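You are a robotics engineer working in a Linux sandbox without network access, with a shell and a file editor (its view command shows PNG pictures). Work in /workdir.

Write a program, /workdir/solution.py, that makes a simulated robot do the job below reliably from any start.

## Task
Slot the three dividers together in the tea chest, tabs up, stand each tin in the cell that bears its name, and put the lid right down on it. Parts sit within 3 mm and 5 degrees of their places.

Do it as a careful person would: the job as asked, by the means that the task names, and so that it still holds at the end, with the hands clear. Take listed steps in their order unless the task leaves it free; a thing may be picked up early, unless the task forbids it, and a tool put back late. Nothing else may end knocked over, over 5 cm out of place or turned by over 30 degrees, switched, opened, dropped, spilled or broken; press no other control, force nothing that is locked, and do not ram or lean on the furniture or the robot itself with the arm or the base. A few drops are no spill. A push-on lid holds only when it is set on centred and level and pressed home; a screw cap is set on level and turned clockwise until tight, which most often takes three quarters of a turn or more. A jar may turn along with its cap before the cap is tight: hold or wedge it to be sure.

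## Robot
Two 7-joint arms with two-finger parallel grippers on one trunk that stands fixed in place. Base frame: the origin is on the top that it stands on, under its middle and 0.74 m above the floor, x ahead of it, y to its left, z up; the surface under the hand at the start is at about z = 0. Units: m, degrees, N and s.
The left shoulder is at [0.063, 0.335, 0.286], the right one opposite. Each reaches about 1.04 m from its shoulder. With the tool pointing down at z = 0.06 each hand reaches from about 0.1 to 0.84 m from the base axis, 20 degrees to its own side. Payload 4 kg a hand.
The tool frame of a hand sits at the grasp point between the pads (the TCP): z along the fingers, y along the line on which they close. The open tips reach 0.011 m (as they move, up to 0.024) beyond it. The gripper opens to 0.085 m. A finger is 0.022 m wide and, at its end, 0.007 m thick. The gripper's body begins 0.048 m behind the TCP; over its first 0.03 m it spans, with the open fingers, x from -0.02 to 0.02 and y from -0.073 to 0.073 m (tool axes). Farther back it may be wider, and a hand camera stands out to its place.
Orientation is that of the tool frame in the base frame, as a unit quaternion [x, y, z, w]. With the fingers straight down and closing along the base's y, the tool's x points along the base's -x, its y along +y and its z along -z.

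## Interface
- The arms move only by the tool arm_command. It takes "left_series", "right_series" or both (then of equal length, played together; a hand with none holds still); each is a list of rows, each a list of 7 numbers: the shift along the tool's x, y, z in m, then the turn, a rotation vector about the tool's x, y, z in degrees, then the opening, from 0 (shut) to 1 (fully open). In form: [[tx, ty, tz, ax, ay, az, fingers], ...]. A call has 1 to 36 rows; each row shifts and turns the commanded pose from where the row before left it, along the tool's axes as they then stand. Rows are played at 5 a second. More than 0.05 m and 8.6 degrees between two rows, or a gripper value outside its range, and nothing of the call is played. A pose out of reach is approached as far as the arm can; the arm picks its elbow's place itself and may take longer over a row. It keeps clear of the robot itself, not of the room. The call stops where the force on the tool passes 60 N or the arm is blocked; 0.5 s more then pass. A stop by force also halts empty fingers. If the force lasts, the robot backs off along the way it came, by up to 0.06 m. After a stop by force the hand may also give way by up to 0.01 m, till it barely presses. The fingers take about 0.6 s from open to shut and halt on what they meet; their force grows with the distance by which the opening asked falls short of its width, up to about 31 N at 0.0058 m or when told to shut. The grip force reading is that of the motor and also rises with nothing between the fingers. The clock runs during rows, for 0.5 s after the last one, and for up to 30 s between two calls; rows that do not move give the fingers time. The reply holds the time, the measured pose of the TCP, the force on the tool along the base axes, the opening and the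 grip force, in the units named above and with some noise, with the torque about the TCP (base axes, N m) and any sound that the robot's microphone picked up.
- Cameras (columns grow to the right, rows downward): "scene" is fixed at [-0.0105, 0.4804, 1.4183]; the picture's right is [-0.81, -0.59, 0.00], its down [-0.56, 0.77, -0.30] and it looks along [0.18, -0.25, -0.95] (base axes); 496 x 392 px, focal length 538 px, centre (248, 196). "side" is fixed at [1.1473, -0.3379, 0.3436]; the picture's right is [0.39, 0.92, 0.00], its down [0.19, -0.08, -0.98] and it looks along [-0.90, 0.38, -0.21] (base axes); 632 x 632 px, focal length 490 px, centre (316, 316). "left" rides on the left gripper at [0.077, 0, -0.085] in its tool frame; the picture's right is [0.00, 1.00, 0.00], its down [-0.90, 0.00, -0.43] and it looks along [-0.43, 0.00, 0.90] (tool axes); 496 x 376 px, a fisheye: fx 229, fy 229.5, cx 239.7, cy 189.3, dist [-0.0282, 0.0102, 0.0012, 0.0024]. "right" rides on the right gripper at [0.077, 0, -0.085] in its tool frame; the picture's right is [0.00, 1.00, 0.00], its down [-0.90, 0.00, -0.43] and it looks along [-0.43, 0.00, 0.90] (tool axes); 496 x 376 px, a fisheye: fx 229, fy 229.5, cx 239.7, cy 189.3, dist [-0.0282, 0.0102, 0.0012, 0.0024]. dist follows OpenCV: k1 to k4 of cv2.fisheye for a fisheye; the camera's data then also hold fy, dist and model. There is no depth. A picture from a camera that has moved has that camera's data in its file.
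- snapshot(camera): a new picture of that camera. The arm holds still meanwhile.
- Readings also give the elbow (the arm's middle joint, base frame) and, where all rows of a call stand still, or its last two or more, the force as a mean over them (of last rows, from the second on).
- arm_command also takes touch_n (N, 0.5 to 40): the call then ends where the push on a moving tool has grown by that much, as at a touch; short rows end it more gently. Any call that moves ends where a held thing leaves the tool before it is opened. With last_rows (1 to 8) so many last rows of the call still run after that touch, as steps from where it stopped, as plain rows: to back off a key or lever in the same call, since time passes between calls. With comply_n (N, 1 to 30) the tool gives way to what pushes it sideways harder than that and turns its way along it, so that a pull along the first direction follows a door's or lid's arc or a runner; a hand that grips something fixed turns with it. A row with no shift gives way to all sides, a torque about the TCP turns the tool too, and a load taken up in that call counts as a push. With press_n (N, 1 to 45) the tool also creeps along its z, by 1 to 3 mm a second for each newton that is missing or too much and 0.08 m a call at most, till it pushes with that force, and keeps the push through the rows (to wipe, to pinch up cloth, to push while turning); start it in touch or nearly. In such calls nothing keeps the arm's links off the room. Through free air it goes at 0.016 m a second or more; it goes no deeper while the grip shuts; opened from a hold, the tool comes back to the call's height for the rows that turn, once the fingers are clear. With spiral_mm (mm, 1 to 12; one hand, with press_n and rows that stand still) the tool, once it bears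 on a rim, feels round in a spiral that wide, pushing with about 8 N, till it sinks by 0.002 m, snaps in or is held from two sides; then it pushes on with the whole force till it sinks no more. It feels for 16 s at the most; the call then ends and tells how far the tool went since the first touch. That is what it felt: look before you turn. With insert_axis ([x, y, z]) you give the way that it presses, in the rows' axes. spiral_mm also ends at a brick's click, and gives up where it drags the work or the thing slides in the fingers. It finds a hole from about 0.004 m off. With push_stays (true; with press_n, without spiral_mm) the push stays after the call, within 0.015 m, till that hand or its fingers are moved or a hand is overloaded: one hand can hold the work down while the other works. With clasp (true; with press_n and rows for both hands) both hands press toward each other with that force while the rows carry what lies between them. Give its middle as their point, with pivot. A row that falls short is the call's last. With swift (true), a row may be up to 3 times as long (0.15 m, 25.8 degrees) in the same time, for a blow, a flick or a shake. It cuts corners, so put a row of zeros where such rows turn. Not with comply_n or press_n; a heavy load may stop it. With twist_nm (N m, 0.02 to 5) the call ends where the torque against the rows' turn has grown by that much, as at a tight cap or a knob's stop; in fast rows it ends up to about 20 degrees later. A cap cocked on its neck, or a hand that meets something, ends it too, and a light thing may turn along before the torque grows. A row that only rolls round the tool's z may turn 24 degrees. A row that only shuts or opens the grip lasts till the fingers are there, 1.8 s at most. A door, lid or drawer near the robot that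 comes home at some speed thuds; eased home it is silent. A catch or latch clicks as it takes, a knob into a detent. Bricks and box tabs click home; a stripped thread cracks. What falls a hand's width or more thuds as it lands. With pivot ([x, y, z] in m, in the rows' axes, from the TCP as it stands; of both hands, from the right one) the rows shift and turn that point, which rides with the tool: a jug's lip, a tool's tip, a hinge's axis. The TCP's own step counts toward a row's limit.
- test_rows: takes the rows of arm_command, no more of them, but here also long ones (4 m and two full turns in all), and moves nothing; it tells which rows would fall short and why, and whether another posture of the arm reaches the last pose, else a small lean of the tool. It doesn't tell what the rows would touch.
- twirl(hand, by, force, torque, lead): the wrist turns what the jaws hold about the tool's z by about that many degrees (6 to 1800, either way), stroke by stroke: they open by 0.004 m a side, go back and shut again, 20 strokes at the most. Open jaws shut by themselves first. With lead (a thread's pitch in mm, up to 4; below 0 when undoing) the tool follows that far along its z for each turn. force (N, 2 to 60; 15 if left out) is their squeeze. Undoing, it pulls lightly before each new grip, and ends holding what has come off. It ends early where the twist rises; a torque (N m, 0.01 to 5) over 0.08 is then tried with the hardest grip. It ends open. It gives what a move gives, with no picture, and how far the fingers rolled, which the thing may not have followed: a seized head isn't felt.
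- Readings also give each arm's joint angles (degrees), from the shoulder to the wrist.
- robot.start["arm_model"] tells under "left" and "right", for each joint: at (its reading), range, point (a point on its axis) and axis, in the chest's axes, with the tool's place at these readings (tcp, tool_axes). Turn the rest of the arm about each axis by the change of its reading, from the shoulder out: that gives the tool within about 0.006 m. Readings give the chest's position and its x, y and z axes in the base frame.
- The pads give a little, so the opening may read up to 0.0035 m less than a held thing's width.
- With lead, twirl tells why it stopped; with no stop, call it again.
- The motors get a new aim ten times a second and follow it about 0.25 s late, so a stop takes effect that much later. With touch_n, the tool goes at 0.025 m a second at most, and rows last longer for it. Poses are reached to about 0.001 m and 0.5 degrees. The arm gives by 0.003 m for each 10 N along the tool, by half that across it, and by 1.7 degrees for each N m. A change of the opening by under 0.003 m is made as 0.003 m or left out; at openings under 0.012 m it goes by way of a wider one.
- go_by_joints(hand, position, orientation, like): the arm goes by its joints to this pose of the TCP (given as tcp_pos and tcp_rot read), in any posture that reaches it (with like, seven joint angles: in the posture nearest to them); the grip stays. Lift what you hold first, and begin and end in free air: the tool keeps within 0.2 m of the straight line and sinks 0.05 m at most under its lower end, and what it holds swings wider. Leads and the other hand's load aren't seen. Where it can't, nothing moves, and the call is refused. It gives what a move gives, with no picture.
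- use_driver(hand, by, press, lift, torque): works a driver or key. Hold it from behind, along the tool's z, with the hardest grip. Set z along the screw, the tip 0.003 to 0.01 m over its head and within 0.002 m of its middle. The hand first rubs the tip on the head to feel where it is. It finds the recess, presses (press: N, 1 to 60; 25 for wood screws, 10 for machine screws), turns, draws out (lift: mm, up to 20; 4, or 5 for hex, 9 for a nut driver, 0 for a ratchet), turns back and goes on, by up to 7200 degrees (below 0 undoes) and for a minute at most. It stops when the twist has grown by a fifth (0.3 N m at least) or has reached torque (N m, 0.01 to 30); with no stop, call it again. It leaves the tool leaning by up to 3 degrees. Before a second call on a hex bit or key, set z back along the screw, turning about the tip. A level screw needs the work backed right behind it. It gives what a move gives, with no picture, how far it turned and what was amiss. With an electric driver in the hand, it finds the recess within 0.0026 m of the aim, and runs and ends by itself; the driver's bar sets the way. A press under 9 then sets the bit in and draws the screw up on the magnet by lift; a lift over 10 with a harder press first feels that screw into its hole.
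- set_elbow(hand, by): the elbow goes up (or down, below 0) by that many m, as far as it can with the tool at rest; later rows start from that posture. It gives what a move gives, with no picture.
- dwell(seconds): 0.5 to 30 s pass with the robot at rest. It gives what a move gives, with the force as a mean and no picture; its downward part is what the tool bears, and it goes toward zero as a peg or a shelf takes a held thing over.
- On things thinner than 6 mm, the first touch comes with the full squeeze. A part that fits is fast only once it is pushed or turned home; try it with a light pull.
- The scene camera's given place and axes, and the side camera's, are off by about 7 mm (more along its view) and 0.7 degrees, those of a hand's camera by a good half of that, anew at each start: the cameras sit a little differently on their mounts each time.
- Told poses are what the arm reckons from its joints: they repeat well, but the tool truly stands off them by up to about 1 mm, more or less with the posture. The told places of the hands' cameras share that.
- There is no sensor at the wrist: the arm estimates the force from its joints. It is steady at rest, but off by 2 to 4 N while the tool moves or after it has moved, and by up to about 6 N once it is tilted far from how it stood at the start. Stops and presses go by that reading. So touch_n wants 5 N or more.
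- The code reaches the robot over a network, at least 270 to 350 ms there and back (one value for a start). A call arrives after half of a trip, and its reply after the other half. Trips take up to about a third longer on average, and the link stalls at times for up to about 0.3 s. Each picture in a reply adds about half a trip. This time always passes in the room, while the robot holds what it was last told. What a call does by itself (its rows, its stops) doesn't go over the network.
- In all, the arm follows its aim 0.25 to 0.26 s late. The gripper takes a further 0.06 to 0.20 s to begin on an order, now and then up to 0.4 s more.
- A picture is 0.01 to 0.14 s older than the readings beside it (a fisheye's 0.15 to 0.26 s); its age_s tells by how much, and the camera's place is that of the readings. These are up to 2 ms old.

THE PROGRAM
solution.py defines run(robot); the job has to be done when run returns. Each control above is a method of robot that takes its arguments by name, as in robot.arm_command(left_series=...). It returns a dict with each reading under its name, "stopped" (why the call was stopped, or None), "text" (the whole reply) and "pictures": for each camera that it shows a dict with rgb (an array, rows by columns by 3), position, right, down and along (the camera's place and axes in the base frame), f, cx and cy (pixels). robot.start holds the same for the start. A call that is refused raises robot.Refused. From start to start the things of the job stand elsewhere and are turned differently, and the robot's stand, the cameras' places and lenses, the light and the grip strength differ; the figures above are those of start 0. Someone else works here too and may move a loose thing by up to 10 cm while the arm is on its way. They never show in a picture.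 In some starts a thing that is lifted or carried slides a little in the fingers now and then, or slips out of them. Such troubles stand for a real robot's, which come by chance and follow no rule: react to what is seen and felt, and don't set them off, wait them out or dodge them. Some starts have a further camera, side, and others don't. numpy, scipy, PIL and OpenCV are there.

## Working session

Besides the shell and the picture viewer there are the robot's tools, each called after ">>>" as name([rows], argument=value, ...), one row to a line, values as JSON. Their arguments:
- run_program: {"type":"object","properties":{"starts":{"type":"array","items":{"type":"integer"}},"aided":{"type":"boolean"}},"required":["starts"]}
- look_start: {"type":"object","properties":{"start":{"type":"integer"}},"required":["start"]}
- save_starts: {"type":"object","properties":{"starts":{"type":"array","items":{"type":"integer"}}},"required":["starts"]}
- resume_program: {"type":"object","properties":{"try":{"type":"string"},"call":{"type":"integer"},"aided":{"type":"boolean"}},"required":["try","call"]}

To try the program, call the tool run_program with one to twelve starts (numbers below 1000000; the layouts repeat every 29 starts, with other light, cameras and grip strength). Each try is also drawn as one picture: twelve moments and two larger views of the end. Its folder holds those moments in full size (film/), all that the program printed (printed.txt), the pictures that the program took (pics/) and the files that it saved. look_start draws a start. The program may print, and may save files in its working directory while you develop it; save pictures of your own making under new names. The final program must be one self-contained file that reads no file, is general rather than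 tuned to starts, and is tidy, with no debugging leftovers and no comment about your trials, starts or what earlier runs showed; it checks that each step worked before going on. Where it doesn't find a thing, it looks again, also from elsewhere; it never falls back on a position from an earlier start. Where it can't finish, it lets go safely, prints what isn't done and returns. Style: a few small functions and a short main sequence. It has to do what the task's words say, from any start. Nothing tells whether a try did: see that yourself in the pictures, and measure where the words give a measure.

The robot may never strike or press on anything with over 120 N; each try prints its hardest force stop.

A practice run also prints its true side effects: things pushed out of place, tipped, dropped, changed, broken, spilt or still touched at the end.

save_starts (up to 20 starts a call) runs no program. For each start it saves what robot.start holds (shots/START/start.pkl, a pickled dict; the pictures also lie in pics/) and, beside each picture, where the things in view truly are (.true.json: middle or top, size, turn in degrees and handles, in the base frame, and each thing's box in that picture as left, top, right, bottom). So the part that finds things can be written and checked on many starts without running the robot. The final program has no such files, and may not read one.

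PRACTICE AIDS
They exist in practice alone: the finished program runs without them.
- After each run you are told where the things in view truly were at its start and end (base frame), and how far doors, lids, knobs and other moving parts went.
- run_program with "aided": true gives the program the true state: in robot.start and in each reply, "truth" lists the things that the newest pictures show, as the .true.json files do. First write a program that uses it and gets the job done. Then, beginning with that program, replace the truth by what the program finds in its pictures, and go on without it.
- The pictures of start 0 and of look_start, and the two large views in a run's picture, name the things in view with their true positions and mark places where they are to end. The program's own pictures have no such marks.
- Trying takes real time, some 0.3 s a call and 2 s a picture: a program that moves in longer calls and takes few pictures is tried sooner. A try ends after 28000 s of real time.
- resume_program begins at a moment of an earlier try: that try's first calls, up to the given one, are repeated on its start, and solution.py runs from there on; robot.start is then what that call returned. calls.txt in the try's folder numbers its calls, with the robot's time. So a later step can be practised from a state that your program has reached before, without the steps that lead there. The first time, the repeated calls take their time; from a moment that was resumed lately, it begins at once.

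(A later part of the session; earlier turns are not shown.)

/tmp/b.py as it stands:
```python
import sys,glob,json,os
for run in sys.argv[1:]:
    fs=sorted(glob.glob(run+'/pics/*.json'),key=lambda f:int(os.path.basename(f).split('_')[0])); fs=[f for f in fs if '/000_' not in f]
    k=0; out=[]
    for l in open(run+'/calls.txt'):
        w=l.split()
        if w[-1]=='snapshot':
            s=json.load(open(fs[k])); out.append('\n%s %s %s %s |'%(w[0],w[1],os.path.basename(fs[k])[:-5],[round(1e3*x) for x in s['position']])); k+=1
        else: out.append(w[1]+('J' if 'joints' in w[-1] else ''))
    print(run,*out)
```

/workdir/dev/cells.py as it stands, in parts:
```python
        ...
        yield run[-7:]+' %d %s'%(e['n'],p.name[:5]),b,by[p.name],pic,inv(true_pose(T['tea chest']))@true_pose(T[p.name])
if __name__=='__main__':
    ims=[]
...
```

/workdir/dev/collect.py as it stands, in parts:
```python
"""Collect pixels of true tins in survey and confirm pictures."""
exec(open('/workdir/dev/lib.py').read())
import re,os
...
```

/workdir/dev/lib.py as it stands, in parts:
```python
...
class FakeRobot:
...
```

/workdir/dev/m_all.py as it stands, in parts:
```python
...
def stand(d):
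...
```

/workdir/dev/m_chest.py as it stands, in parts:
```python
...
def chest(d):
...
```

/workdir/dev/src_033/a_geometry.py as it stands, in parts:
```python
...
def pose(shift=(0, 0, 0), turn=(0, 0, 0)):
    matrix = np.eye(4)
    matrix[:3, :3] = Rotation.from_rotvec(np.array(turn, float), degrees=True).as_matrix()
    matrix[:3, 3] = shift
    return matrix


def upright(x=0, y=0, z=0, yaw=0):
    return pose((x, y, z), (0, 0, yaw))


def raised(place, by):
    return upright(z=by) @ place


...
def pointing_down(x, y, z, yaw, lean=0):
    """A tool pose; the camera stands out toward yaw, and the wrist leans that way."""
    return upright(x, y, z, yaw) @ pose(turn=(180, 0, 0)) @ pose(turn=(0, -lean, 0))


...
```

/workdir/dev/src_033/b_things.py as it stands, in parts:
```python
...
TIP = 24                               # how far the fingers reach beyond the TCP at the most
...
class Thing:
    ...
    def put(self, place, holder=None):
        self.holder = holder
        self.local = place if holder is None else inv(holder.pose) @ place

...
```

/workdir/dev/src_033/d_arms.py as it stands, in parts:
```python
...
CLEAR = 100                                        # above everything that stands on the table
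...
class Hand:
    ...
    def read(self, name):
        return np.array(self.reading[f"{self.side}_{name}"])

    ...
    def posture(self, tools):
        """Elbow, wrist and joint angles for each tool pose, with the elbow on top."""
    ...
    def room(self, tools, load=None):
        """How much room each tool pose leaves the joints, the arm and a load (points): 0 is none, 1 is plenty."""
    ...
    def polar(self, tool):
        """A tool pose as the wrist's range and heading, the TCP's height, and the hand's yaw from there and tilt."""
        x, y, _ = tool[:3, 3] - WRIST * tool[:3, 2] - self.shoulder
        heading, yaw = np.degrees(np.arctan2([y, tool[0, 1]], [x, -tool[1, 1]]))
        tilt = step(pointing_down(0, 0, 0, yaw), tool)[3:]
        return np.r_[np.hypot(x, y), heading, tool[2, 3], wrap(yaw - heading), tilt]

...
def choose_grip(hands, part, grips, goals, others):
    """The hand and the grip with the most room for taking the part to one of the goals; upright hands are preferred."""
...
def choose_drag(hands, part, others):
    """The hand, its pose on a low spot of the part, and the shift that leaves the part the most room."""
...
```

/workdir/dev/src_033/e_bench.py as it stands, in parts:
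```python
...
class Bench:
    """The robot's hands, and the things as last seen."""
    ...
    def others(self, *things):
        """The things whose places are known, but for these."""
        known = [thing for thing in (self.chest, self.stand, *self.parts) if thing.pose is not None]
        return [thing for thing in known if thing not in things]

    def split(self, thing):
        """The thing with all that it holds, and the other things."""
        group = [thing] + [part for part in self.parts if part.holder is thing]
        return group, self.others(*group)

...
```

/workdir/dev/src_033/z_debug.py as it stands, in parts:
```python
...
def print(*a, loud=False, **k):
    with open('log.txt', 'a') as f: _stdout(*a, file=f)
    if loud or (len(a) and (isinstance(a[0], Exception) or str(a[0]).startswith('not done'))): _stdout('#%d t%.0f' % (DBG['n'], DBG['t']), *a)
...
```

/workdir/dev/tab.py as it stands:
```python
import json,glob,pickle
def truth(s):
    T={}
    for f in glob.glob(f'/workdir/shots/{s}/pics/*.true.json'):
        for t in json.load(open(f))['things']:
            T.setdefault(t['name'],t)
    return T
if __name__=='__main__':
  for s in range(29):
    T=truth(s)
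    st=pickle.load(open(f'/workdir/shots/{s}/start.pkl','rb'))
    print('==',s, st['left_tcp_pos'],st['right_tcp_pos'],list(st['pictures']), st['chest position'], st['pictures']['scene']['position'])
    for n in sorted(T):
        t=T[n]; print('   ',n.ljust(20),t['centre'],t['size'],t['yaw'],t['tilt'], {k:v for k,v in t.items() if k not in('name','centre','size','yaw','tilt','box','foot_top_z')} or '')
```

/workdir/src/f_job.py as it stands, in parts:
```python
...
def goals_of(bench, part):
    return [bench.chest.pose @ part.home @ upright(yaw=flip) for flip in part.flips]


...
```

>>> run_program(starts=[184,185,186,187,188,189,190,191,192,193,194,195])

```text
start 184: the program ran to its end; ended at 1086 s after 344 calls; force stops 0; side effects: none; picture: runs/035_start184/film.png
truly, at the start (base frame, m): tea chest middle [0.207, -0.029, 0.027], turned -179.0 degrees; mint tin middle [0.161, 0.392, 0.031], turned 67.0 degrees; assam tin middle [0.499, 0.094, 0.031], turned -72.0 degrees; earl grey tin middle [0.265, 0.148, 0.031], turned 172.0 degrees; lemon tin middle [0.373, 0.055, 0.031], turned 48.0 degrees; rooibos tin middle [0.177, 0.254, 0.031], turned -156.0 degrees; breakfast tin middle [0.329, 0.347, 0.031], turned 77.0 degrees; twin tab divider middle [0.282, -0.307, 0.035], turned 170.0 degrees; long divider middle [0.29, -0.263, 0.035], turned 170.0 degrees; middle tab divider middle [0.275, -0.352, 0.035], turned 170.0 degrees; tea chest lid middle [0.244, -0.522, 0.028], turned -33.0 degrees; divider stand middle [0.282, -0.307, 0.011], turned 80.0 degrees
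truly, at the end (base frame, m): tea chest middle [0.207, -0.029, 0.027], turned -179.0 degrees; mint tin middle [0.286, 0.002, 0.041], turned -179.0 degrees; assam tin middle [0.228, 0.002, 0.041], turned 0.0 degrees; earl grey tin middle [0.148, 0.001, 0.041], turned -180.0 degrees; lemon tin middle [0.288, -0.058, 0.041], turned -180.0 degrees; rooibos tin middle [0.229, -0.059, 0.041], turned 1.0 degrees; breakfast tin middle [0.149, -0.06, 0.041], turned 0.0 degrees; twin tab divider middle [0.265, -0.028, 0.039], turned -89.0 degrees; long divider middle [0.207, -0.029, 0.039], turned -179.0 degrees; middle tab divider middle [0.192, -0.03, 0.039], turned -90.0 degrees; tea chest lid middle [0.207, -0.029, 0.074], turned 0.0 degrees; divider stand middle [0.282, -0.307, 0.011], turned 80.0 degrees; mug middle [0.01, 0.5, 0.048], turned -140.0 degrees
the lemon tin slipped out of the fingers
the breakfast tin slipped out of the fingers
the breakfast tin slipped out of the fingers
the mint tin slipped out of the fingers

start 185: the program ran to its end; ended at 920 s after 232 calls; force stops 0; side effects: none; picture: runs/035_start185/film.png
truly, at the start (base frame, m): tea chest middle [0.349, 0.006, 0.027], turned 77.0 degrees; mint tin middle [0.335, 0.295, 0.031], turned 171.0 degrees; assam tin middle [0.288, 0.189, 0.031], turned -178.0 degrees; earl grey tin middle [0.186, 0.105, 0.031], turned 4.0 degrees; lemon tin middle [0.371, 0.19, 0.031], turned 98.0 degrees; rooibos tin middle [0.045, 0.193, 0.031], turned -161.0 degrees; breakfast tin middle [0.515, 0.276, 0.031], turned -139.0 degrees; twin tab divider middle [0.248, -0.229, 0.035], turned 163.0 degrees; long divider middle [0.261, -0.186, 0.035], turned 163.0 degrees; middle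 tab divider middle [0.235, -0.272, 0.035], turned 163.0 degrees; tea chest lid middle [0.27, -0.455, 0.028], turned -50.0 degrees; divider stand middle [0.248, -0.229, 0.011], turned 73.0 degrees
truly, at the end (base frame, m): tea chest middle [0.349, 0.006, 0.027], turned 77.0 degrees; mint tin middle [0.335, 0.295, 0.031], turned 171.0 degrees; assam tin middle [0.288, 0.189, 0.031], turned -178.0 degrees; earl grey tin middle [0.186, 0.105, 0.031], turned 4.0 degrees; lemon tin middle [0.302, -0.064, 0.041], turned 78.0 degrees; rooibos tin middle [0.04, 0.257, 0.025], turned 128.0 degrees; breakfast tin middle [0.515, 0.276, 0.031], turned -139.0 degrees; twin tab divider middle [0.336, -0.05, 0.039], turned 167.0 degrees; long divider middle [0.348, 0.006, 0.039], turned 77.0 degrees; middle tab divider middle [0.352, 0.021, 0.039], turned -13.0 degrees; tea chest lid middle [0.27, -0.455, 0.028], turned -50.0 degrees; mug middle [0.06, -0.55, 0.048], turned -140.0 degrees; mug middle [0.06, 0.55, 0.048], turned -140.0 degrees; divider stand middle [0.249, -0.225, 0.011], turned 73.0 degrees
the middle tab divider slipped out of the fingers
the rooibos tin slipped out of the fingers
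there is no room for the hands
there is no room for the hands
there is no room for the hands
there is no room for the hands
not done: rooibos tin, breakfast tin, mint tin, assam tin, earl grey tin, lid

start 186: the program ran to its end; ended at 849 s after 274 calls; force stops 0; side effects: none; picture: runs/035_start186/film.png
truly, at the start (base frame, m): tea chest middle [0.291, 0.033, 0.027], turned 107.0 degrees; mint tin middle [0.203, 0.401, 0.031], turned 118.0 degrees; assam tin middle [0.495, 0.265, 0.031], turned 134.0 degrees; earl grey tin middle [0.078, 0.104, 0.031], turned 148.0 degrees; lemon tin middle [0.268, 0.236, 0.031], turned -51.0 degrees; rooibos tin middle [0.125, 0.227, 0.031], turned 112.0 degrees; breakfast tin middle [0.363, 0.506, 0.031], turned 163.0 degrees; twin tab divider middle [0.202, -0.191, 0.035], turned -170.0 degrees; long divider middle [0.194, -0.147, 0.035], turned -170.0 degrees; middle tab divider middle [0.21, -0.236, 0.035], turned -170.0 degrees; tea chest lid middle [0.317, -0.397, 0.028], turned 167.0 degrees; divider stand middle [0.202, -0.191, 0.011], turned 100.0 degrees
truly, at the end (base frame, m): tea chest middle [0.292, 0.033, 0.027], turned 107.0 degrees; mint tin middle [0.345, -0.033, 0.041], turned -73.0 degrees; assam tin middle [0.328, 0.022, 0.041], turned 107.0 degrees; earl grey tin middle [0.305, 0.099, 0.041], turned 108.0 degrees; lemon tin middle [0.287, -0.053, 0.041], turned -73.0 degrees; rooibos tin middle [0.269, 0.003, 0.041], turned 107.0 degrees; breakfast tin middle [0.245, 0.08, 0.041], turned 108.0 degrees; twin tab divider middle [0.31, -0.022, 0.039], turned -163.0 degrees; long divider middle [0.293, 0.033, 0.039], turned 107.0 degrees; middle tab divider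 middle [0.288, 0.047, 0.039], turned -162.0 degrees; tea chest lid middle [0.292, 0.033, 0.074], turned 107.0 degrees; mug middle [0.06, -0.55, 0.048], turned -140.0 degrees; mug middle [0.06, 0.55, 0.048], turned -140.0 degrees
the lemon tin was missed by the fingers

start 187: the program ran to its end; ended at 799 s after 245 calls; force stops 0; side effects: none; picture: runs/035_start187/film.png
truly, at the start (base frame, m): tea chest middle [0.373, -0.006, 0.027], turned 7.0 degrees; mint tin middle [0.219, 0.281, 0.031], turned -31.0 degrees; assam tin middle [0.476, 0.279, 0.031], turned 175.0 degrees; earl grey tin middle [0.349, 0.149, 0.031], turned 97.0 degrees; lemon tin middle [0.498, 0.179, 0.031], turned 80.0 degrees; rooibos tin middle [0.175, 0.164, 0.031], turned 79.0 degrees; breakfast tin middle [0.461, 0.435, 0.031], turned -66.0 degrees; twin tab divider middle [0.4, -0.235, 0.035], turned -177.0 degrees; long divider middle [0.398, -0.19, 0.035], turned -177.0 degrees; middle tab divider middle [0.402, -0.28, 0.035], turned -177.0 degrees; tea chest lid middle [0.366, -0.506, 0.028], turned -127.0 degrees; divider stand middle [0.4, -0.235, 0.011], turned 93.0 degrees
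truly, at the end (base frame, m): tea chest middle [0.374, -0.006, 0.027], turned 7.0 degrees; mint tin middle [0.297, -0.046, 0.041], turned -173.0 degrees; assam tin middle [0.355, -0.039, 0.041], turned -173.0 degrees; earl grey tin middle [0.435, -0.029, 0.041], turned 6.0 degrees; lemon tin middle [0.29, 0.015, 0.041], turned 7.0 degrees; rooibos tin middle [0.349, 0.022, 0.041], turned 7.0 degrees; breakfast tin middle [0.428, 0.032, 0.041], turned -173.0 degrees; twin tab divider middle [0.316, -0.012, 0.039], turned 96.0 degrees; long divider middle [0.374, -0.006, 0.039], turned 7.0 degrees; middle tab divider middle [0.389, -0.004, 0.039], turned 97.0 degrees; tea chest lid middle [0.374, -0.006, 0.074], turned -174.0 degrees; divider stand middle [0.4, -0.235, 0.011], turned 92.0 degrees; mug middle [0.06, 0.5, 0.048], turned -140.0 degrees; mug middle [0.06, -0.6, 0.048], turned -140.0 degrees
the lid is not where it was

start 188: the program ran to its end; ended at 659 s after 206 calls; force stops 0; side effects: none; picture: runs/035_start188/film.png
truly, at the start (base frame, m): tea chest middle [0.341, -0.004, 0.027], turned 168.0 degrees; mint tin middle [0.136, 0.39, 0.031], turned 81.0 degrees; assam tin middle [0.456, 0.195, 0.031], turned 43.0 degrees; earl grey tin middle [0.16, 0.108, 0.031], turned -175.0 degrees; lemon tin middle [0.291, 0.174, 0.031], turned 100.0 degrees; rooibos tin middle [0.181, 0.292, 0.031], turned -1.0 degrees; breakfast tin middle [0.418, 0.431, 0.031], turned -32.0 degrees; twin tab divider middle [0.433, -0.213, 0.035], turned -172.0 degrees; long divider middle [0.427, -0.169, 0.035], turned -172.0 degrees; middle tab divider middle [0.439, -0.258, 0.035], turned -172.0 degrees; tea chest lid middle [0.415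, -0.397, 0.028], turned 165.0 degrees; divider stand middle [0.433, -0.213, 0.011], turned 98.0 degrees
truly, at the end (base frame, m): tea chest middle [0.342, -0.004, 0.027], turned 168.0 degrees; mint tin middle [0.428, 0.008, 0.041], turned -12.0 degrees; assam tin middle [0.371, 0.021, 0.041], turned 168.0 degrees; earl grey tin middle [0.291, 0.038, 0.041], turned -13.0 degrees; lemon tin middle [0.414, -0.051, 0.041], turned 168.0 degrees; rooibos tin middle [0.356, -0.039, 0.041], turned 167.0 degrees; breakfast tin middle [0.279, -0.021, 0.041], turned -12.0 degrees; twin tab divider middle [0.399, -0.017, 0.039], turned -102.0 degrees; long divider middle [0.342, -0.004, 0.039], turned 168.0 degrees; middle tab divider middle [0.327, -0.001, 0.039], turned -102.0 degrees; tea chest lid middle [0.343, -0.004, 0.074], turned 167.0 degrees; divider stand middle [0.433, -0.214, 0.011], turned 97.0 degrees; mug middle [0.06, -0.55, 0.048], turned -140.0 degrees; mug middle [0.06, 0.55, 0.048], turned -140.0 degrees

start 189: the program ran to its end; ended at 785 s after 246 calls; force stops 0; side effects: none; picture: runs/035_start189/film.png
truly, at the start (base frame, m): tea chest middle [0.283, 0.018, 0.027], turned -18.0 degrees; mint tin middle [0.308, 0.409, 0.031], turned 102.0 degrees; assam tin middle [0.39, 0.314, 0.031], turned -172.0 degrees; earl grey tin middle [0.213, 0.227, 0.031], turned 4.0 degrees; lemon tin middle [0.515, 0.095, 0.031], turned -112.0 degrees; rooibos tin middle [0.198, 0.338, 0.031], turned 158.0 degrees; breakfast tin middle [0.452, 0.467, 0.031], turned 6.0 degrees; twin tab divider middle [0.259, -0.205, 0.035], turned -179.0 degrees; long divider middle [0.258, -0.16, 0.035], turned -179.0 degrees; middle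 tab divider middle [0.26, -0.25, 0.035], turned -179.0 degrees; tea chest lid middle [0.255, -0.417, 0.028], turned 82.0 degrees; divider stand middle [0.259, -0.205, 0.011], turned 91.0 degrees
truly, at the end (base frame, m): tea chest middle [0.283, 0.018, 0.027], turned -18.0 degrees; mint tin middle [0.197, 0.013, 0.041], turned 162.0 degrees; assam tin middle [0.253, -0.005, 0.041], turned 162.0 degrees; earl grey tin middle [0.33, -0.029, 0.041], turned 162.0 degrees; lemon tin middle [0.215, 0.072, 0.041], turned -18.0 degrees; rooibos tin middle [0.272, 0.054, 0.041], turned -16.0 degrees; breakfast tin middle [0.347, 0.029, 0.041], turned 162.0 degrees; twin tab divider middle [0.228, 0.036, 0.039], turned 72.0 degrees; long divider middle [0.283, 0.018, 0.039], turned -17.0 degrees; middle tab divider middle [0.297, 0.014, 0.039], turned 72.0 degrees; tea chest lid middle [0.283, 0.019, 0.074], turned 163.0 degrees; mug middle [0.06, -0.55, 0.048], turned -140.0 degrees; mug middle [0.06, 0.55, 0.048], turned -140.0 degrees; divider stand middle [0.259, -0.205, 0.011], turned 91.0 degrees

start 190: the program ran to its end; ended at 919 s after 270 calls; force stops 0; side effects: none; picture: runs/035_start190/film.png
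truly, at the start (base frame, m): tea chest middle [0.299, 0.15, 0.027], turned -2.0 degrees; mint tin middle [0.533, -0.213, 0.031], turned -89.0 degrees; assam tin middle [0.143, -0.202, 0.031], turned -112.0 degrees; earl grey tin middle [0.499, 0.04, 0.031], turned -25.0 degrees; lemon tin middle [0.295, -0.039, 0.031], turned 11.0 degrees; rooibos tin middle [0.399, -0.135, 0.031], turned -108.0 degrees; breakfast tin middle [0.366, -0.325, 0.031], turned -140.0 degrees; twin tab divider middle [0.381, 0.383, 0.035], turned 6.0 degrees; long divider middle [0.386, 0.338, 0.035], turned 6.0 degrees; middle tab divider middle [0.376, 0.427, 0.035], turned 6.0 degrees; tea chest lid middle [0.322, 0.55, 0.028], turned -2.0 degrees; divider stand middle [0.381, 0.383, 0.011], turned -84.0 degrees
truly, at the end (base frame, m): tea chest middle [0.299, 0.15, 0.027], turned -2.0 degrees; mint tin middle [0.219, 0.121, 0.041], turned -2.0 degrees; assam tin middle [0.277, 0.12, 0.041], turned 176.0 degrees; earl grey tin middle [0.356, 0.117, 0.041], turned 179.0 degrees; lemon tin middle [0.22, 0.182, 0.041], turned -1.0 degrees; rooibos tin middle [0.279, 0.181, 0.041], turned 178.0 degrees; breakfast tin middle [0.359, 0.178, 0.041], turned -2.0 degrees; twin tab divider middle [0.242, 0.151, 0.039], turned -92.0 degrees; long divider middle [0.299, 0.15, 0.039], turned -2.0 degrees; middle tab divider middle [0.314, 0.149, 0.039], turned 88.0 degrees; tea chest lid middle [0.3, 0.149, 0.074], turned -2.0 degrees; divider stand middle [0.381, 0.383, 0.011], turned -83.0 degrees; mug middle [0.59, -0.4, 0.048], turned 40.0 degrees; mug middle [0.59, 0.7, 0.048], turned 40.0 degrees
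the mint tin slipped out of the fingers
the mint tin slipped out of the fingers
the assam tin slipped out of the fingers

start 191: the program ran to its end; ended at 740 s after 241 calls; force stops 0; side effects: none; picture: runs/035_start191/film.png
truly, at the start (base frame, m): tea chest middle [0.227, -0.036, 0.027], turned -168.0 degrees; mint tin middle [0.277, 0.373, 0.031], turned 99.0 degrees; assam tin middle [0.329, 0.264, 0.031], turned -174.0 degrees; earl grey tin middle [0.174, 0.17, 0.031], turned -82.0 degrees; lemon tin middle [0.276, 0.095, 0.031], turned 79.0 degrees; rooibos tin middle [0.22, 0.266, 0.031], turned 145.0 degrees; breakfast tin middle [0.52, 0.409, 0.031], turned -14.0 degrees; twin tab divider middle [0.248, -0.253, 0.035], turned 152.0 degrees; long divider middle [0.269, -0.213, 0.035], turned 152.0 degrees; middle tab divider middle [0.227, -0.293, 0.035], turned 152.0 degrees; tea chest lid middle [0.294, -0.456, 0.028], turned -18.0 degrees; divider stand middle [0.248, -0.253, 0.011], turned 62.0 degrees
truly, at the end (base frame, m): tea chest middle [0.227, -0.036, 0.027], turned -168.0 degrees; mint tin middle [0.299, 0.009, 0.041], turned 12.0 degrees; assam tin middle [0.241, -0.003, 0.041], turned -168.0 degrees; earl grey tin middle [0.163, -0.018, 0.041], turned 11.0 degrees; lemon tin middle [0.31, -0.051, 0.041], turned -169.0 degrees; rooibos tin middle [0.253, -0.062, 0.041], turned -168.0 degrees; breakfast tin middle [0.176, -0.079, 0.041], turned 12.0 degrees; twin tab divider middle [0.283, -0.025, 0.039], turned 102.0 degrees; long divider middle [0.227, -0.037, 0.039], turned -168.0 degrees; middle tab divider middle [0.212, -0.04, 0.039], turned -79.0 degrees; tea chest lid middle [0.228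, -0.036, 0.074], turned 12.0 degrees; divider stand middle [0.248, -0.253, 0.011], turned 62.0 degrees; mug middle [0.01, -0.55, 0.048], turned -140.0 degrees; mug middle [0.01, 0.55, 0.048], turned -140.0 degrees

start 192: the program ran to its end; ended at 787 s after 268 calls; force stops 0; side effects: none; picture: runs/035_start192/film.png
truly, at the start (base frame, m): tea chest middle [0.279, 0.001, 0.027], turned -176.0 degrees; mint tin middle [0.466, -0.46, 0.031], turned -152.0 degrees; assam tin middle [0.325, -0.348, 0.031], turned -76.0 degrees; earl grey tin middle [0.417, -0.249, 0.031], turned 72.0 degrees; lemon tin middle [0.253, -0.215, 0.031], turned -62.0 degrees; rooibos tin middle [0.47, -0.364, 0.031], turned 112.0 degrees; breakfast tin middle [0.246, -0.423, 0.031], turned -80.0 degrees; twin tab divider middle [0.35, 0.195, 0.035], turned 13.0 degrees; long divider middle [0.36, 0.151, 0.035], turned 13.0 degrees; middle tab divider middle [0.34, 0.239, 0.035], turned 13.0 degrees; tea chest lid middle [0.346, 0.369, 0.028], turned -5.0 degrees; divider stand middle [0.35, 0.195, 0.011], turned -77.0 degrees; mug middle [0.59, -0.6, 0.048], turned 40.0 degrees
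truly, at the end (base frame, m): tea chest middle [0.28, 0.001, 0.027], turned -176.0 degrees; mint tin middle [0.358, 0.038, 0.041], turned -176.0 degrees; assam tin middle [0.299, 0.034, 0.041], turned 5.0 degrees; earl grey tin middle [0.22, 0.028, 0.041], turned -176.0 degrees; lemon tin middle [0.362, -0.023, 0.041], turned 4.0 degrees; rooibos tin middle [0.304, -0.026, 0.041], turned -175.0 degrees; breakfast tin middle [0.223, -0.033, 0.041], turned 4.0 degrees; twin tab divider middle [0.337, 0.006, 0.039], turned -86.0 degrees; long divider middle [0.28, 0.001, 0.039], turned -176.0 degrees; middle tab divider middle [0.265, 0.0, 0.039], turned -86.0 degrees; tea chest lid middle [0.28, 0.001, 0.074], turned -176.0 degrees; mug middle [0.59, 0.5, 0.048], turned 40.0 degrees; mug middle [0.59, -0.6, 0.048], turned 40.0 degrees; divider stand middle [0.35, 0.196, 0.011], turned -77.0 degrees

start 193: the program ran to its end; ended at 891 s after 264 calls; force stops 0; side effects: none; picture: runs/035_start193/film.png
truly, at the start (base frame, m): tea chest middle [0.395, 0.005, 0.027], turned -170.0 degrees; mint tin middle [0.353, 0.397, 0.031], turned 90.0 degrees; assam tin middle [0.336, 0.27, 0.031], turned 74.0 degrees; earl grey tin middle [0.193, 0.251, 0.031], turned 76.0 degrees; lemon tin middle [0.396, 0.155, 0.031], turned -123.0 degrees; rooibos tin middle [0.22, 0.359, 0.031], turned 143.0 degrees; breakfast tin middle [0.439, 0.443, 0.031], turned -29.0 degrees; twin tab divider middle [0.23, -0.209, 0.035], turned -166.0 degrees; long divider middle [0.22, -0.165, 0.035], turned -166.0 degrees; middle tab divider middle [0.241, -0.253, 0.035], turned -166.0 degrees; tea chest lid middle [0.398, -0.449, 0.028], turned 146.0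 degrees; divider stand middle [0.23, -0.209, 0.011], turned 104.0 degrees
truly, at the end (base frame, m): tea chest middle [0.396, 0.005, 0.027], turned -170.0 degrees; mint tin middle [0.469, 0.048, 0.041], turned -169.0 degrees; assam tin middle [0.412, 0.039, 0.041], turned -170.0 degrees; earl grey tin middle [0.333, 0.025, 0.041], turned -171.0 degrees; lemon tin middle [0.479, -0.012, 0.041], turned 11.0 degrees; rooibos tin middle [0.422, -0.022, 0.041], turned -170.0 degrees; breakfast tin middle [0.343, -0.036, 0.041], turned 10.0 degrees; twin tab divider middle [0.453, 0.015, 0.039], turned -80.0 degrees; long divider middle [0.396, 0.005, 0.039], turned -170.0 degrees; middle tab divider middle [0.381, 0.003, 0.039], turned 100.0 degrees; tea chest lid middle [0.396, 0.006, 0.074], turned -170.0 degrees; mug middle [0.06, -0.55, 0.048], turned -140.0 degrees; mug middle [0.06, 0.55, 0.048], turned -140.0 degrees; divider stand middle [0.23, -0.209, 0.011], turned 104.0 degrees
the rooibos tin slipped out of the fingers
the lid slipped out of the fingers

start 194: the program ran to its end; ended at 834 s after 275 calls; force stops 0; side effects: none; picture: runs/035_start194/film.png
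truly, at the start (base frame, m): tea chest middle [0.329, -0.006, 0.027], turned 78.0 degrees; mint tin middle [0.409, 0.464, 0.031], turned 96.0 degrees; assam tin middle [0.375, 0.348, 0.031], turned 38.0 degrees; earl grey tin middle [0.116, 0.109, 0.031], turned -120.0 degrees; lemon tin middle [0.31, 0.262, 0.031], turned -119.0 degrees; rooibos tin middle [0.19, 0.242, 0.031], turned -162.0 degrees; breakfast tin middle [0.542, 0.291, 0.031], turned 31.0 degrees; twin tab divider middle [0.29, -0.213, 0.035], turned -177.0 degrees; long divider middle [0.287, -0.168, 0.035], turned -177.0 degrees; middle tab divider middle [0.292, -0.258, 0.035], turned -177.0 degrees; tea chest lid middle [0.35, -0.434, 0.028], turned 28.0 degrees; divider stand middle [0.29, -0.213, 0.011], turned 93.0 degrees
truly, at the end (base frame, m): tea chest middle [0.262, 0.032, 0.027], turned 77.0 degrees; mint tin middle [0.274, -0.054, 0.041], turned 75.0 degrees; assam tin middle [0.287, 0.003, 0.041], turned 77.0 degrees; earl grey tin middle [0.306, 0.082, 0.041], turned -103.0 degrees; lemon tin middle [0.215, -0.04, 0.041], turned 74.0 degrees; rooibos tin middle [0.228, 0.018, 0.041], turned -102.0 degrees; breakfast tin middle [0.246, 0.096, 0.041], turned 77.0 degrees; twin tab divider middle [0.249, -0.024, 0.039], turned 167.0 degrees; long divider middle [0.263, 0.032, 0.039], turned 77.0 degrees; middle tab divider middle [0.266, 0.047, 0.039], turned 167.0 degrees; tea chest lid middle [0.262, 0.033, 0.074], turned 77.0 degrees; divider stand middle [0.29, -0.212, 0.011], turned 93.0 degrees; mug middle [0.06, -0.55, 0.048], turned -140.0 degrees; mug middle [0.06, 0.55, 0.048], turned -140.0 degrees
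the left camera's views of the chest disagree
the mint tin slipped out of the fingers

start 195: the program ran to its end; ended at 881 s after 280 calls; force stops 0; side effects: none; picture: runs/035_start195/film.png
truly, at the start (base frame, m): tea chest middle [0.268, 0.062, 0.027], turned -153.0 degrees; mint tin middle [0.231, -0.379, 0.031], turned 35.0 degrees; assam tin middle [0.252, -0.248, 0.031], turned -103.0 degrees; earl grey tin middle [0.373, -0.164, 0.031], turned -120.0 degrees; lemon tin middle [0.226, -0.135, 0.031], turned -137.0 degrees; rooibos tin middle [0.448, -0.326, 0.031], turned 2.0 degrees; breakfast tin middle [0.126, -0.229, 0.031], turned 81.0 degrees; twin tab divider middle [0.302, 0.286, 0.035], turned -2.0 degrees; long divider middle [0.301, 0.241, 0.035], turned -2.0 degrees; middle tab divider middle [0.304, 0.331, 0.035], turned -2.0 degrees; tea chest lid middle [0.49, 0.395, 0.028], turned 85.0 degrees; divider stand middle [0.302, 0.286, 0.011], turned -92.0 degrees
truly, at the end (base frame, m): tea chest middle [0.268, 0.062, 0.027], turned -153.0 degrees; mint tin middle [0.326, 0.125, 0.041], turned -153.0 degrees; assam tin middle [0.273, 0.099, 0.041], turned 27.0 degrees; earl grey tin middle [0.202, 0.061, 0.041], turned -152.0 degrees; lemon tin middle [0.353, 0.071, 0.041], turned 28.0 degrees; rooibos tin middle [0.302, 0.045, 0.041], turned -153.0 degrees; breakfast tin middle [0.23, 0.007, 0.041], turned 27.0 degrees; twin tab divider middle [0.32, 0.088, 0.039], turned -63.0 degrees; long divider middle [0.268, 0.062, 0.039], turned -153.0 degrees; middle tab divider middle [0.254, 0.054, 0.039], turned -63.0 degrees; tea chest lid middle [0.269, 0.061, 0.074], turned 27.0 degrees; mug middle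 [0.59, -0.5, 0.048], turned 40.0 degrees; mug middle [0.59, 0.6, 0.048], turned 40.0 degrees; divider stand middle [0.302, 0.286, 0.011], turned -92.0 degrees
the lemon tin is not where it was
```

```bash
cd /workdir && python /tmp/b.py runs/035_start185 | tail -48 | cut -c1-110; python - <<'EOF'
import cv2,glob,numpy as np
fs=sorted(glob.glob(f'/workdir/runs/035_start185/pics/*.png'),key=lambda f:int(f.split('/')[-1].split('_')[0]))
print([f.split('/')[-1] for f in fs[-45:]])
EOF
```

```text
84 292.6 109_right [125, -207, 233] | 300.9 303.8 
87 304.2 113_right [235, -397, 233] | 327.9 329.8 338.0 339.6 343.0 344.5 
94 344.9 121_left [340, -300, 144] | 347.4 355.5 356.6 
98 356.9 126_left [261, 43, 215] | 363.3 
100 363.7 128_right [300, -193, 227] | 372.4 376.3 377.8 380.3 
105 380.8 134_left [251, 44, 199] | 390.3 392.3 397.6 414.6 
110 415.0 141_right [344, 264, 213] | 417.3 420.6 422.2 
114 422.6 145_right [341, 262, 157] | 425.2 429.9 
117 430.4 148_right [296, 14, 247] | 436.2 
119 436.6 150_left [520, -56, 246] | 444.5 447.8 449.3 451.7 
124 452.1 156_right [298, 15, 221] | 455.0 456.8 460.1 461.8 463.5 467.1 468.7 471.2 
133 471.6 166_right [298, 13, 222] | 477.7 482.5 484.3 491.4 
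138 491.9 172_right [88, 76, 180] | 494.3 497.7 499.4 
142 499.7 176_right [80, 93, 128] | 502.2 504.9 510.8 512.7 517.1 
148 517.4 182_left [217, 187, 234] | 522.4 
150 522.8 185_left [155, 296, 234] | 531.6 533.8 
153 534.2 188_left [-28, 145, 233] | 537.4 
155 537.9 190_left [91, 59, 233] | 563.3 566.6 
158 567.0 194_left [340, 622, 355] | 571.5 
160 571.9 196_left [284, 128, 353] | 575.4 
162 575.8 198_left [575, 108, 356] | 579.6 582.1 
165 582.5 201_right [337, -624, 355] | 587.0 
167 587.4 203_right [285, -129, 355] | 590.9 
169 591.4 205_right [575, -106, 355] | 595.2 621.7 
172 622.2 209_left [142, 239, 234] | 630.6 636.4 
175 636.8 213_left [-27, 310, 255] | 641.1 
177 641.6 215_left [-95, 174, 233] | 645.2 
179 645.6 217_left [13, 112, 234] | 666.2 672.9J 677.2 
183 677.6 222_left [216, 637, 355] | 682.2 
185 682.6 224_left [223, 187, 353] | 686.1 
187 686.5 226_left [512, 166, 358] | 690.2 693.9 
190 694.3 229_right [216, -634, 353] | 699.1 
192 699.4 231_right [221, -187, 354] | 702.9 
194 703.4 234_right [512, -166, 354] | 707.0 736.1 
197 736.4 237_left [142, 239, 233] | 744.9 751.0 
200 751.4 241_left [-26, 309, 255] | 755.8 
202 756.1 243_left [-96, 176, 233] | 760.1 
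204 760.5 245_left [15, 112, 234] | 785.0 791.7J 796.0 
208 796.4 250_left [263, 636, 354] | 801.1 
210 801.5 252_left [248, 161, 355] | 805.1 
212 805.6 254_left [537, 140, 355] | 809.6 812.6 
215 813.0 257_right [264, -636, 352] | 817.8 
217 818.2 259_right [247, -160, 355] | 822.1 
219 822.5 261_right [538, -142, 354] | 826.5 833.3J 867.6 
223 868.1 266_left [142, 239, 233] | 876.6 882.6 
226 883.0 270_left [-26, 310, 255] | 887.2 
228 887.6 272_left [-105, 196, 233] | 892.5 
230 892.9 274_left [78, 129, 233] | 913.1 919.9J
['126_left.png', '128_right.png', '134_left.png', '141_right.png', '145_right.png', '148_right.png', '150_left.png', '156_right.png', '166_right.png', '172_right.png', '176_right.png', '182_left.png', '185_left.png', '188_left.png', '190_left.png', '194_left.png', '196_left.png', '198_left.png', '201_right.png', '203_right.png', '205_right.png', '209_left.png', '213_left.png', '215_left.png', '217_left.png', '222_left.png', '224_left.png', '226_left.png', '229_right.png', '231_right.png', '234_right.png', '237_left.png', '241_left.png', '243_left.png', '245_left.png', '250_left.png', '252_left.png', '254_left.png', '257_right.png', '259_right.png', '261_right.png', '266_left.png', '270_left.png', '272_left.png', '274_left.png']
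```

View /workdir/runs/035_start185/film.png

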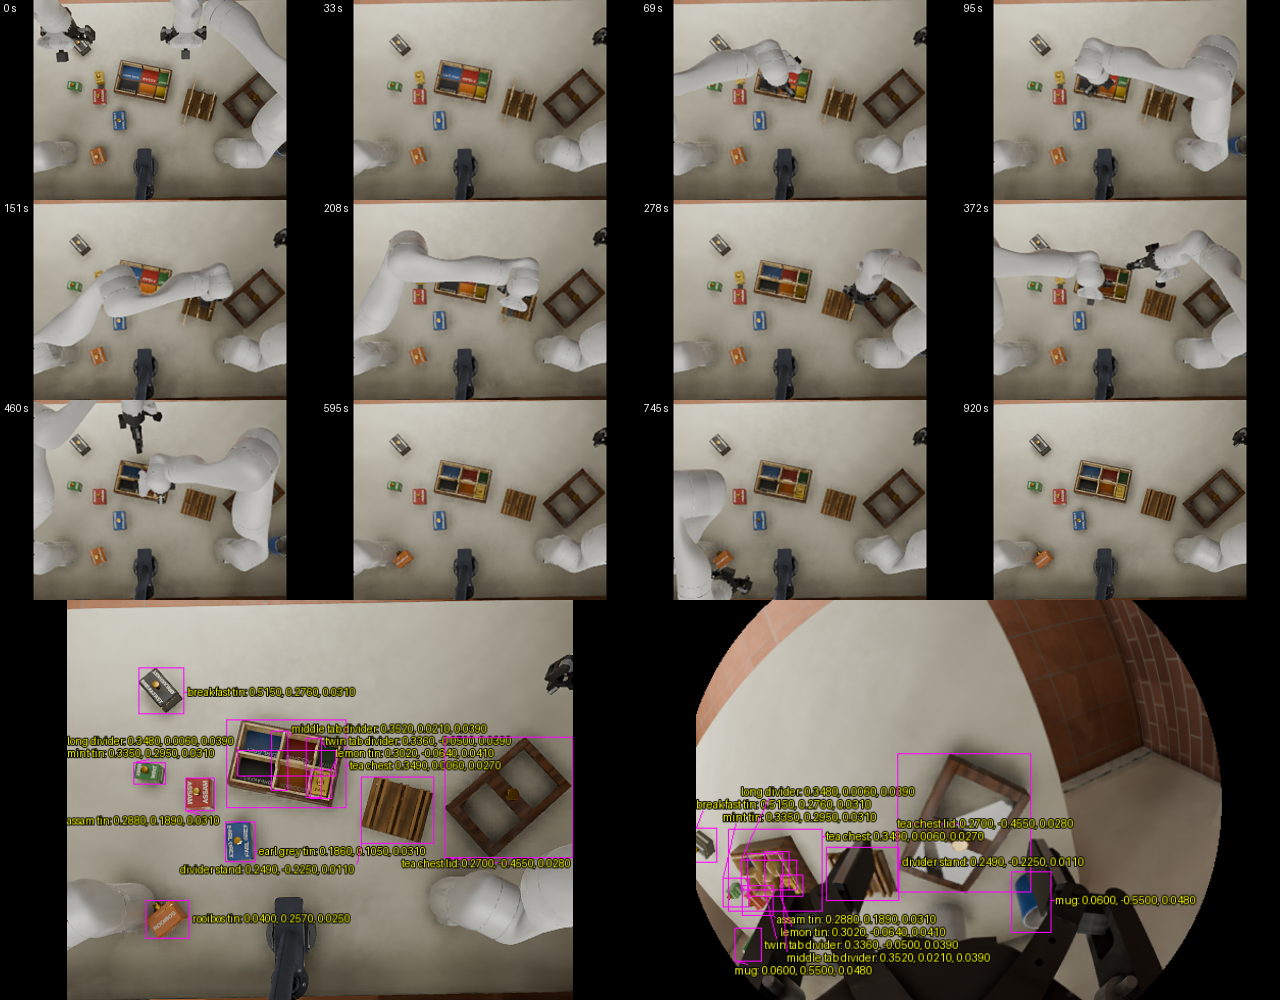

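```bash
cd /workdir && cat > /tmp/g185.py <<'EOF'
exec(open('/workdir/dev/lib.py').read())
def bench():
    b=Bench(FakeRobot(0))
    for h in b.hands:
        h.pose=h.rest; h.reading=dict(h.reading); h.reading[h.side+'_elbow']=h.posture(h.rest[None])[0][0]/1000
    b.chest.put(upright(349,6,0,77)); b.stand.put(upright(249,-225,0,163))
    P={p.name:p for p in b.parts}
    for d in b.parts[:4]: d.put(b.chest.pose@d.home,b.chest)
    for n,v in {'mint tin':(335,295,0,171),'assam tin':(288,189,0,-178),'earl grey tin':(186,105,0,4),'breakfast tin':(515,276,0,-139),'lid':(270,-455,0,-50)}.items(): P[n].put(upright(*v))
    return b,P
def lying(x,y,yaw,sign): return upright(x,y,25,yaw)@pose(turn=(90*sign,0,0))@pose((0,0,-31))
def plan(b,part):
    for k,(grips,goals) in enumerate(((part.grips, goals_of(b, part)), (part.rough_grips, [raised(part.pose, CLEAR)]))):
        with suppress(Blocked):
            h,g=choose_grip(b.hands, part, grips, goals, b.others(part)); return 'GR'[k],h,g
    with suppress(Blocked): return ('D',*choose_drag(b.hands,part,b.others(part)))
    return ('-',)
if __name__=='__main__' and len(sys.argv)==1:
    b,P=bench(); t=P['rooibos tin']
    for sign in 1,-1:
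        t.put(lying(40,257,128,sign)); t0=time.time(); r=plan(b,t); print(sign,r[0],time.time()-t0)
        if r[0]=='D': print(r[1].side,r[1].polar(r[2]),r[2][:3,3],r[2][:3,2],r[3])
    for h in b.hands:
        for lean in 0,15,25,35,45:
            best=max((h.room(np.array([upright(35,245,50,br)@pose(turn=(0,lean,0))@pointing_down(0,0,TIP,y) for y in range(0,360,45)])).max(),br) for br in range(0,360,30))
            print(h.side,lean,np.array(best))
EOF
python /tmp/g185.py; python - <<'EOF'
import cv2,numpy as np
cv2.imwrite('/workdir/pics/m.png',np.hstack([cv2.imread(f'/workdir/runs/035_start185/pics/{n}_left.png') for n in (209,213,215,217)]))
EOF
```

```text
1 - 1.6685779094696045
-1 - 1.6546883583068848
left 0 [ -4.44 210.  ]
left 15 [ -1.96 240.  ]
left 25 [ -0.22 240.  ]
left 35 [  0.51 300.  ]
left 45 [  0.6 300. ]
right 0 [ -0.88 330.  ]
right 15 [  0.29 270.  ]
right 25 [  0.42 300.  ]
right 35 [  0.51 300.  ]
right 45 [  0.36 330.  ]
```

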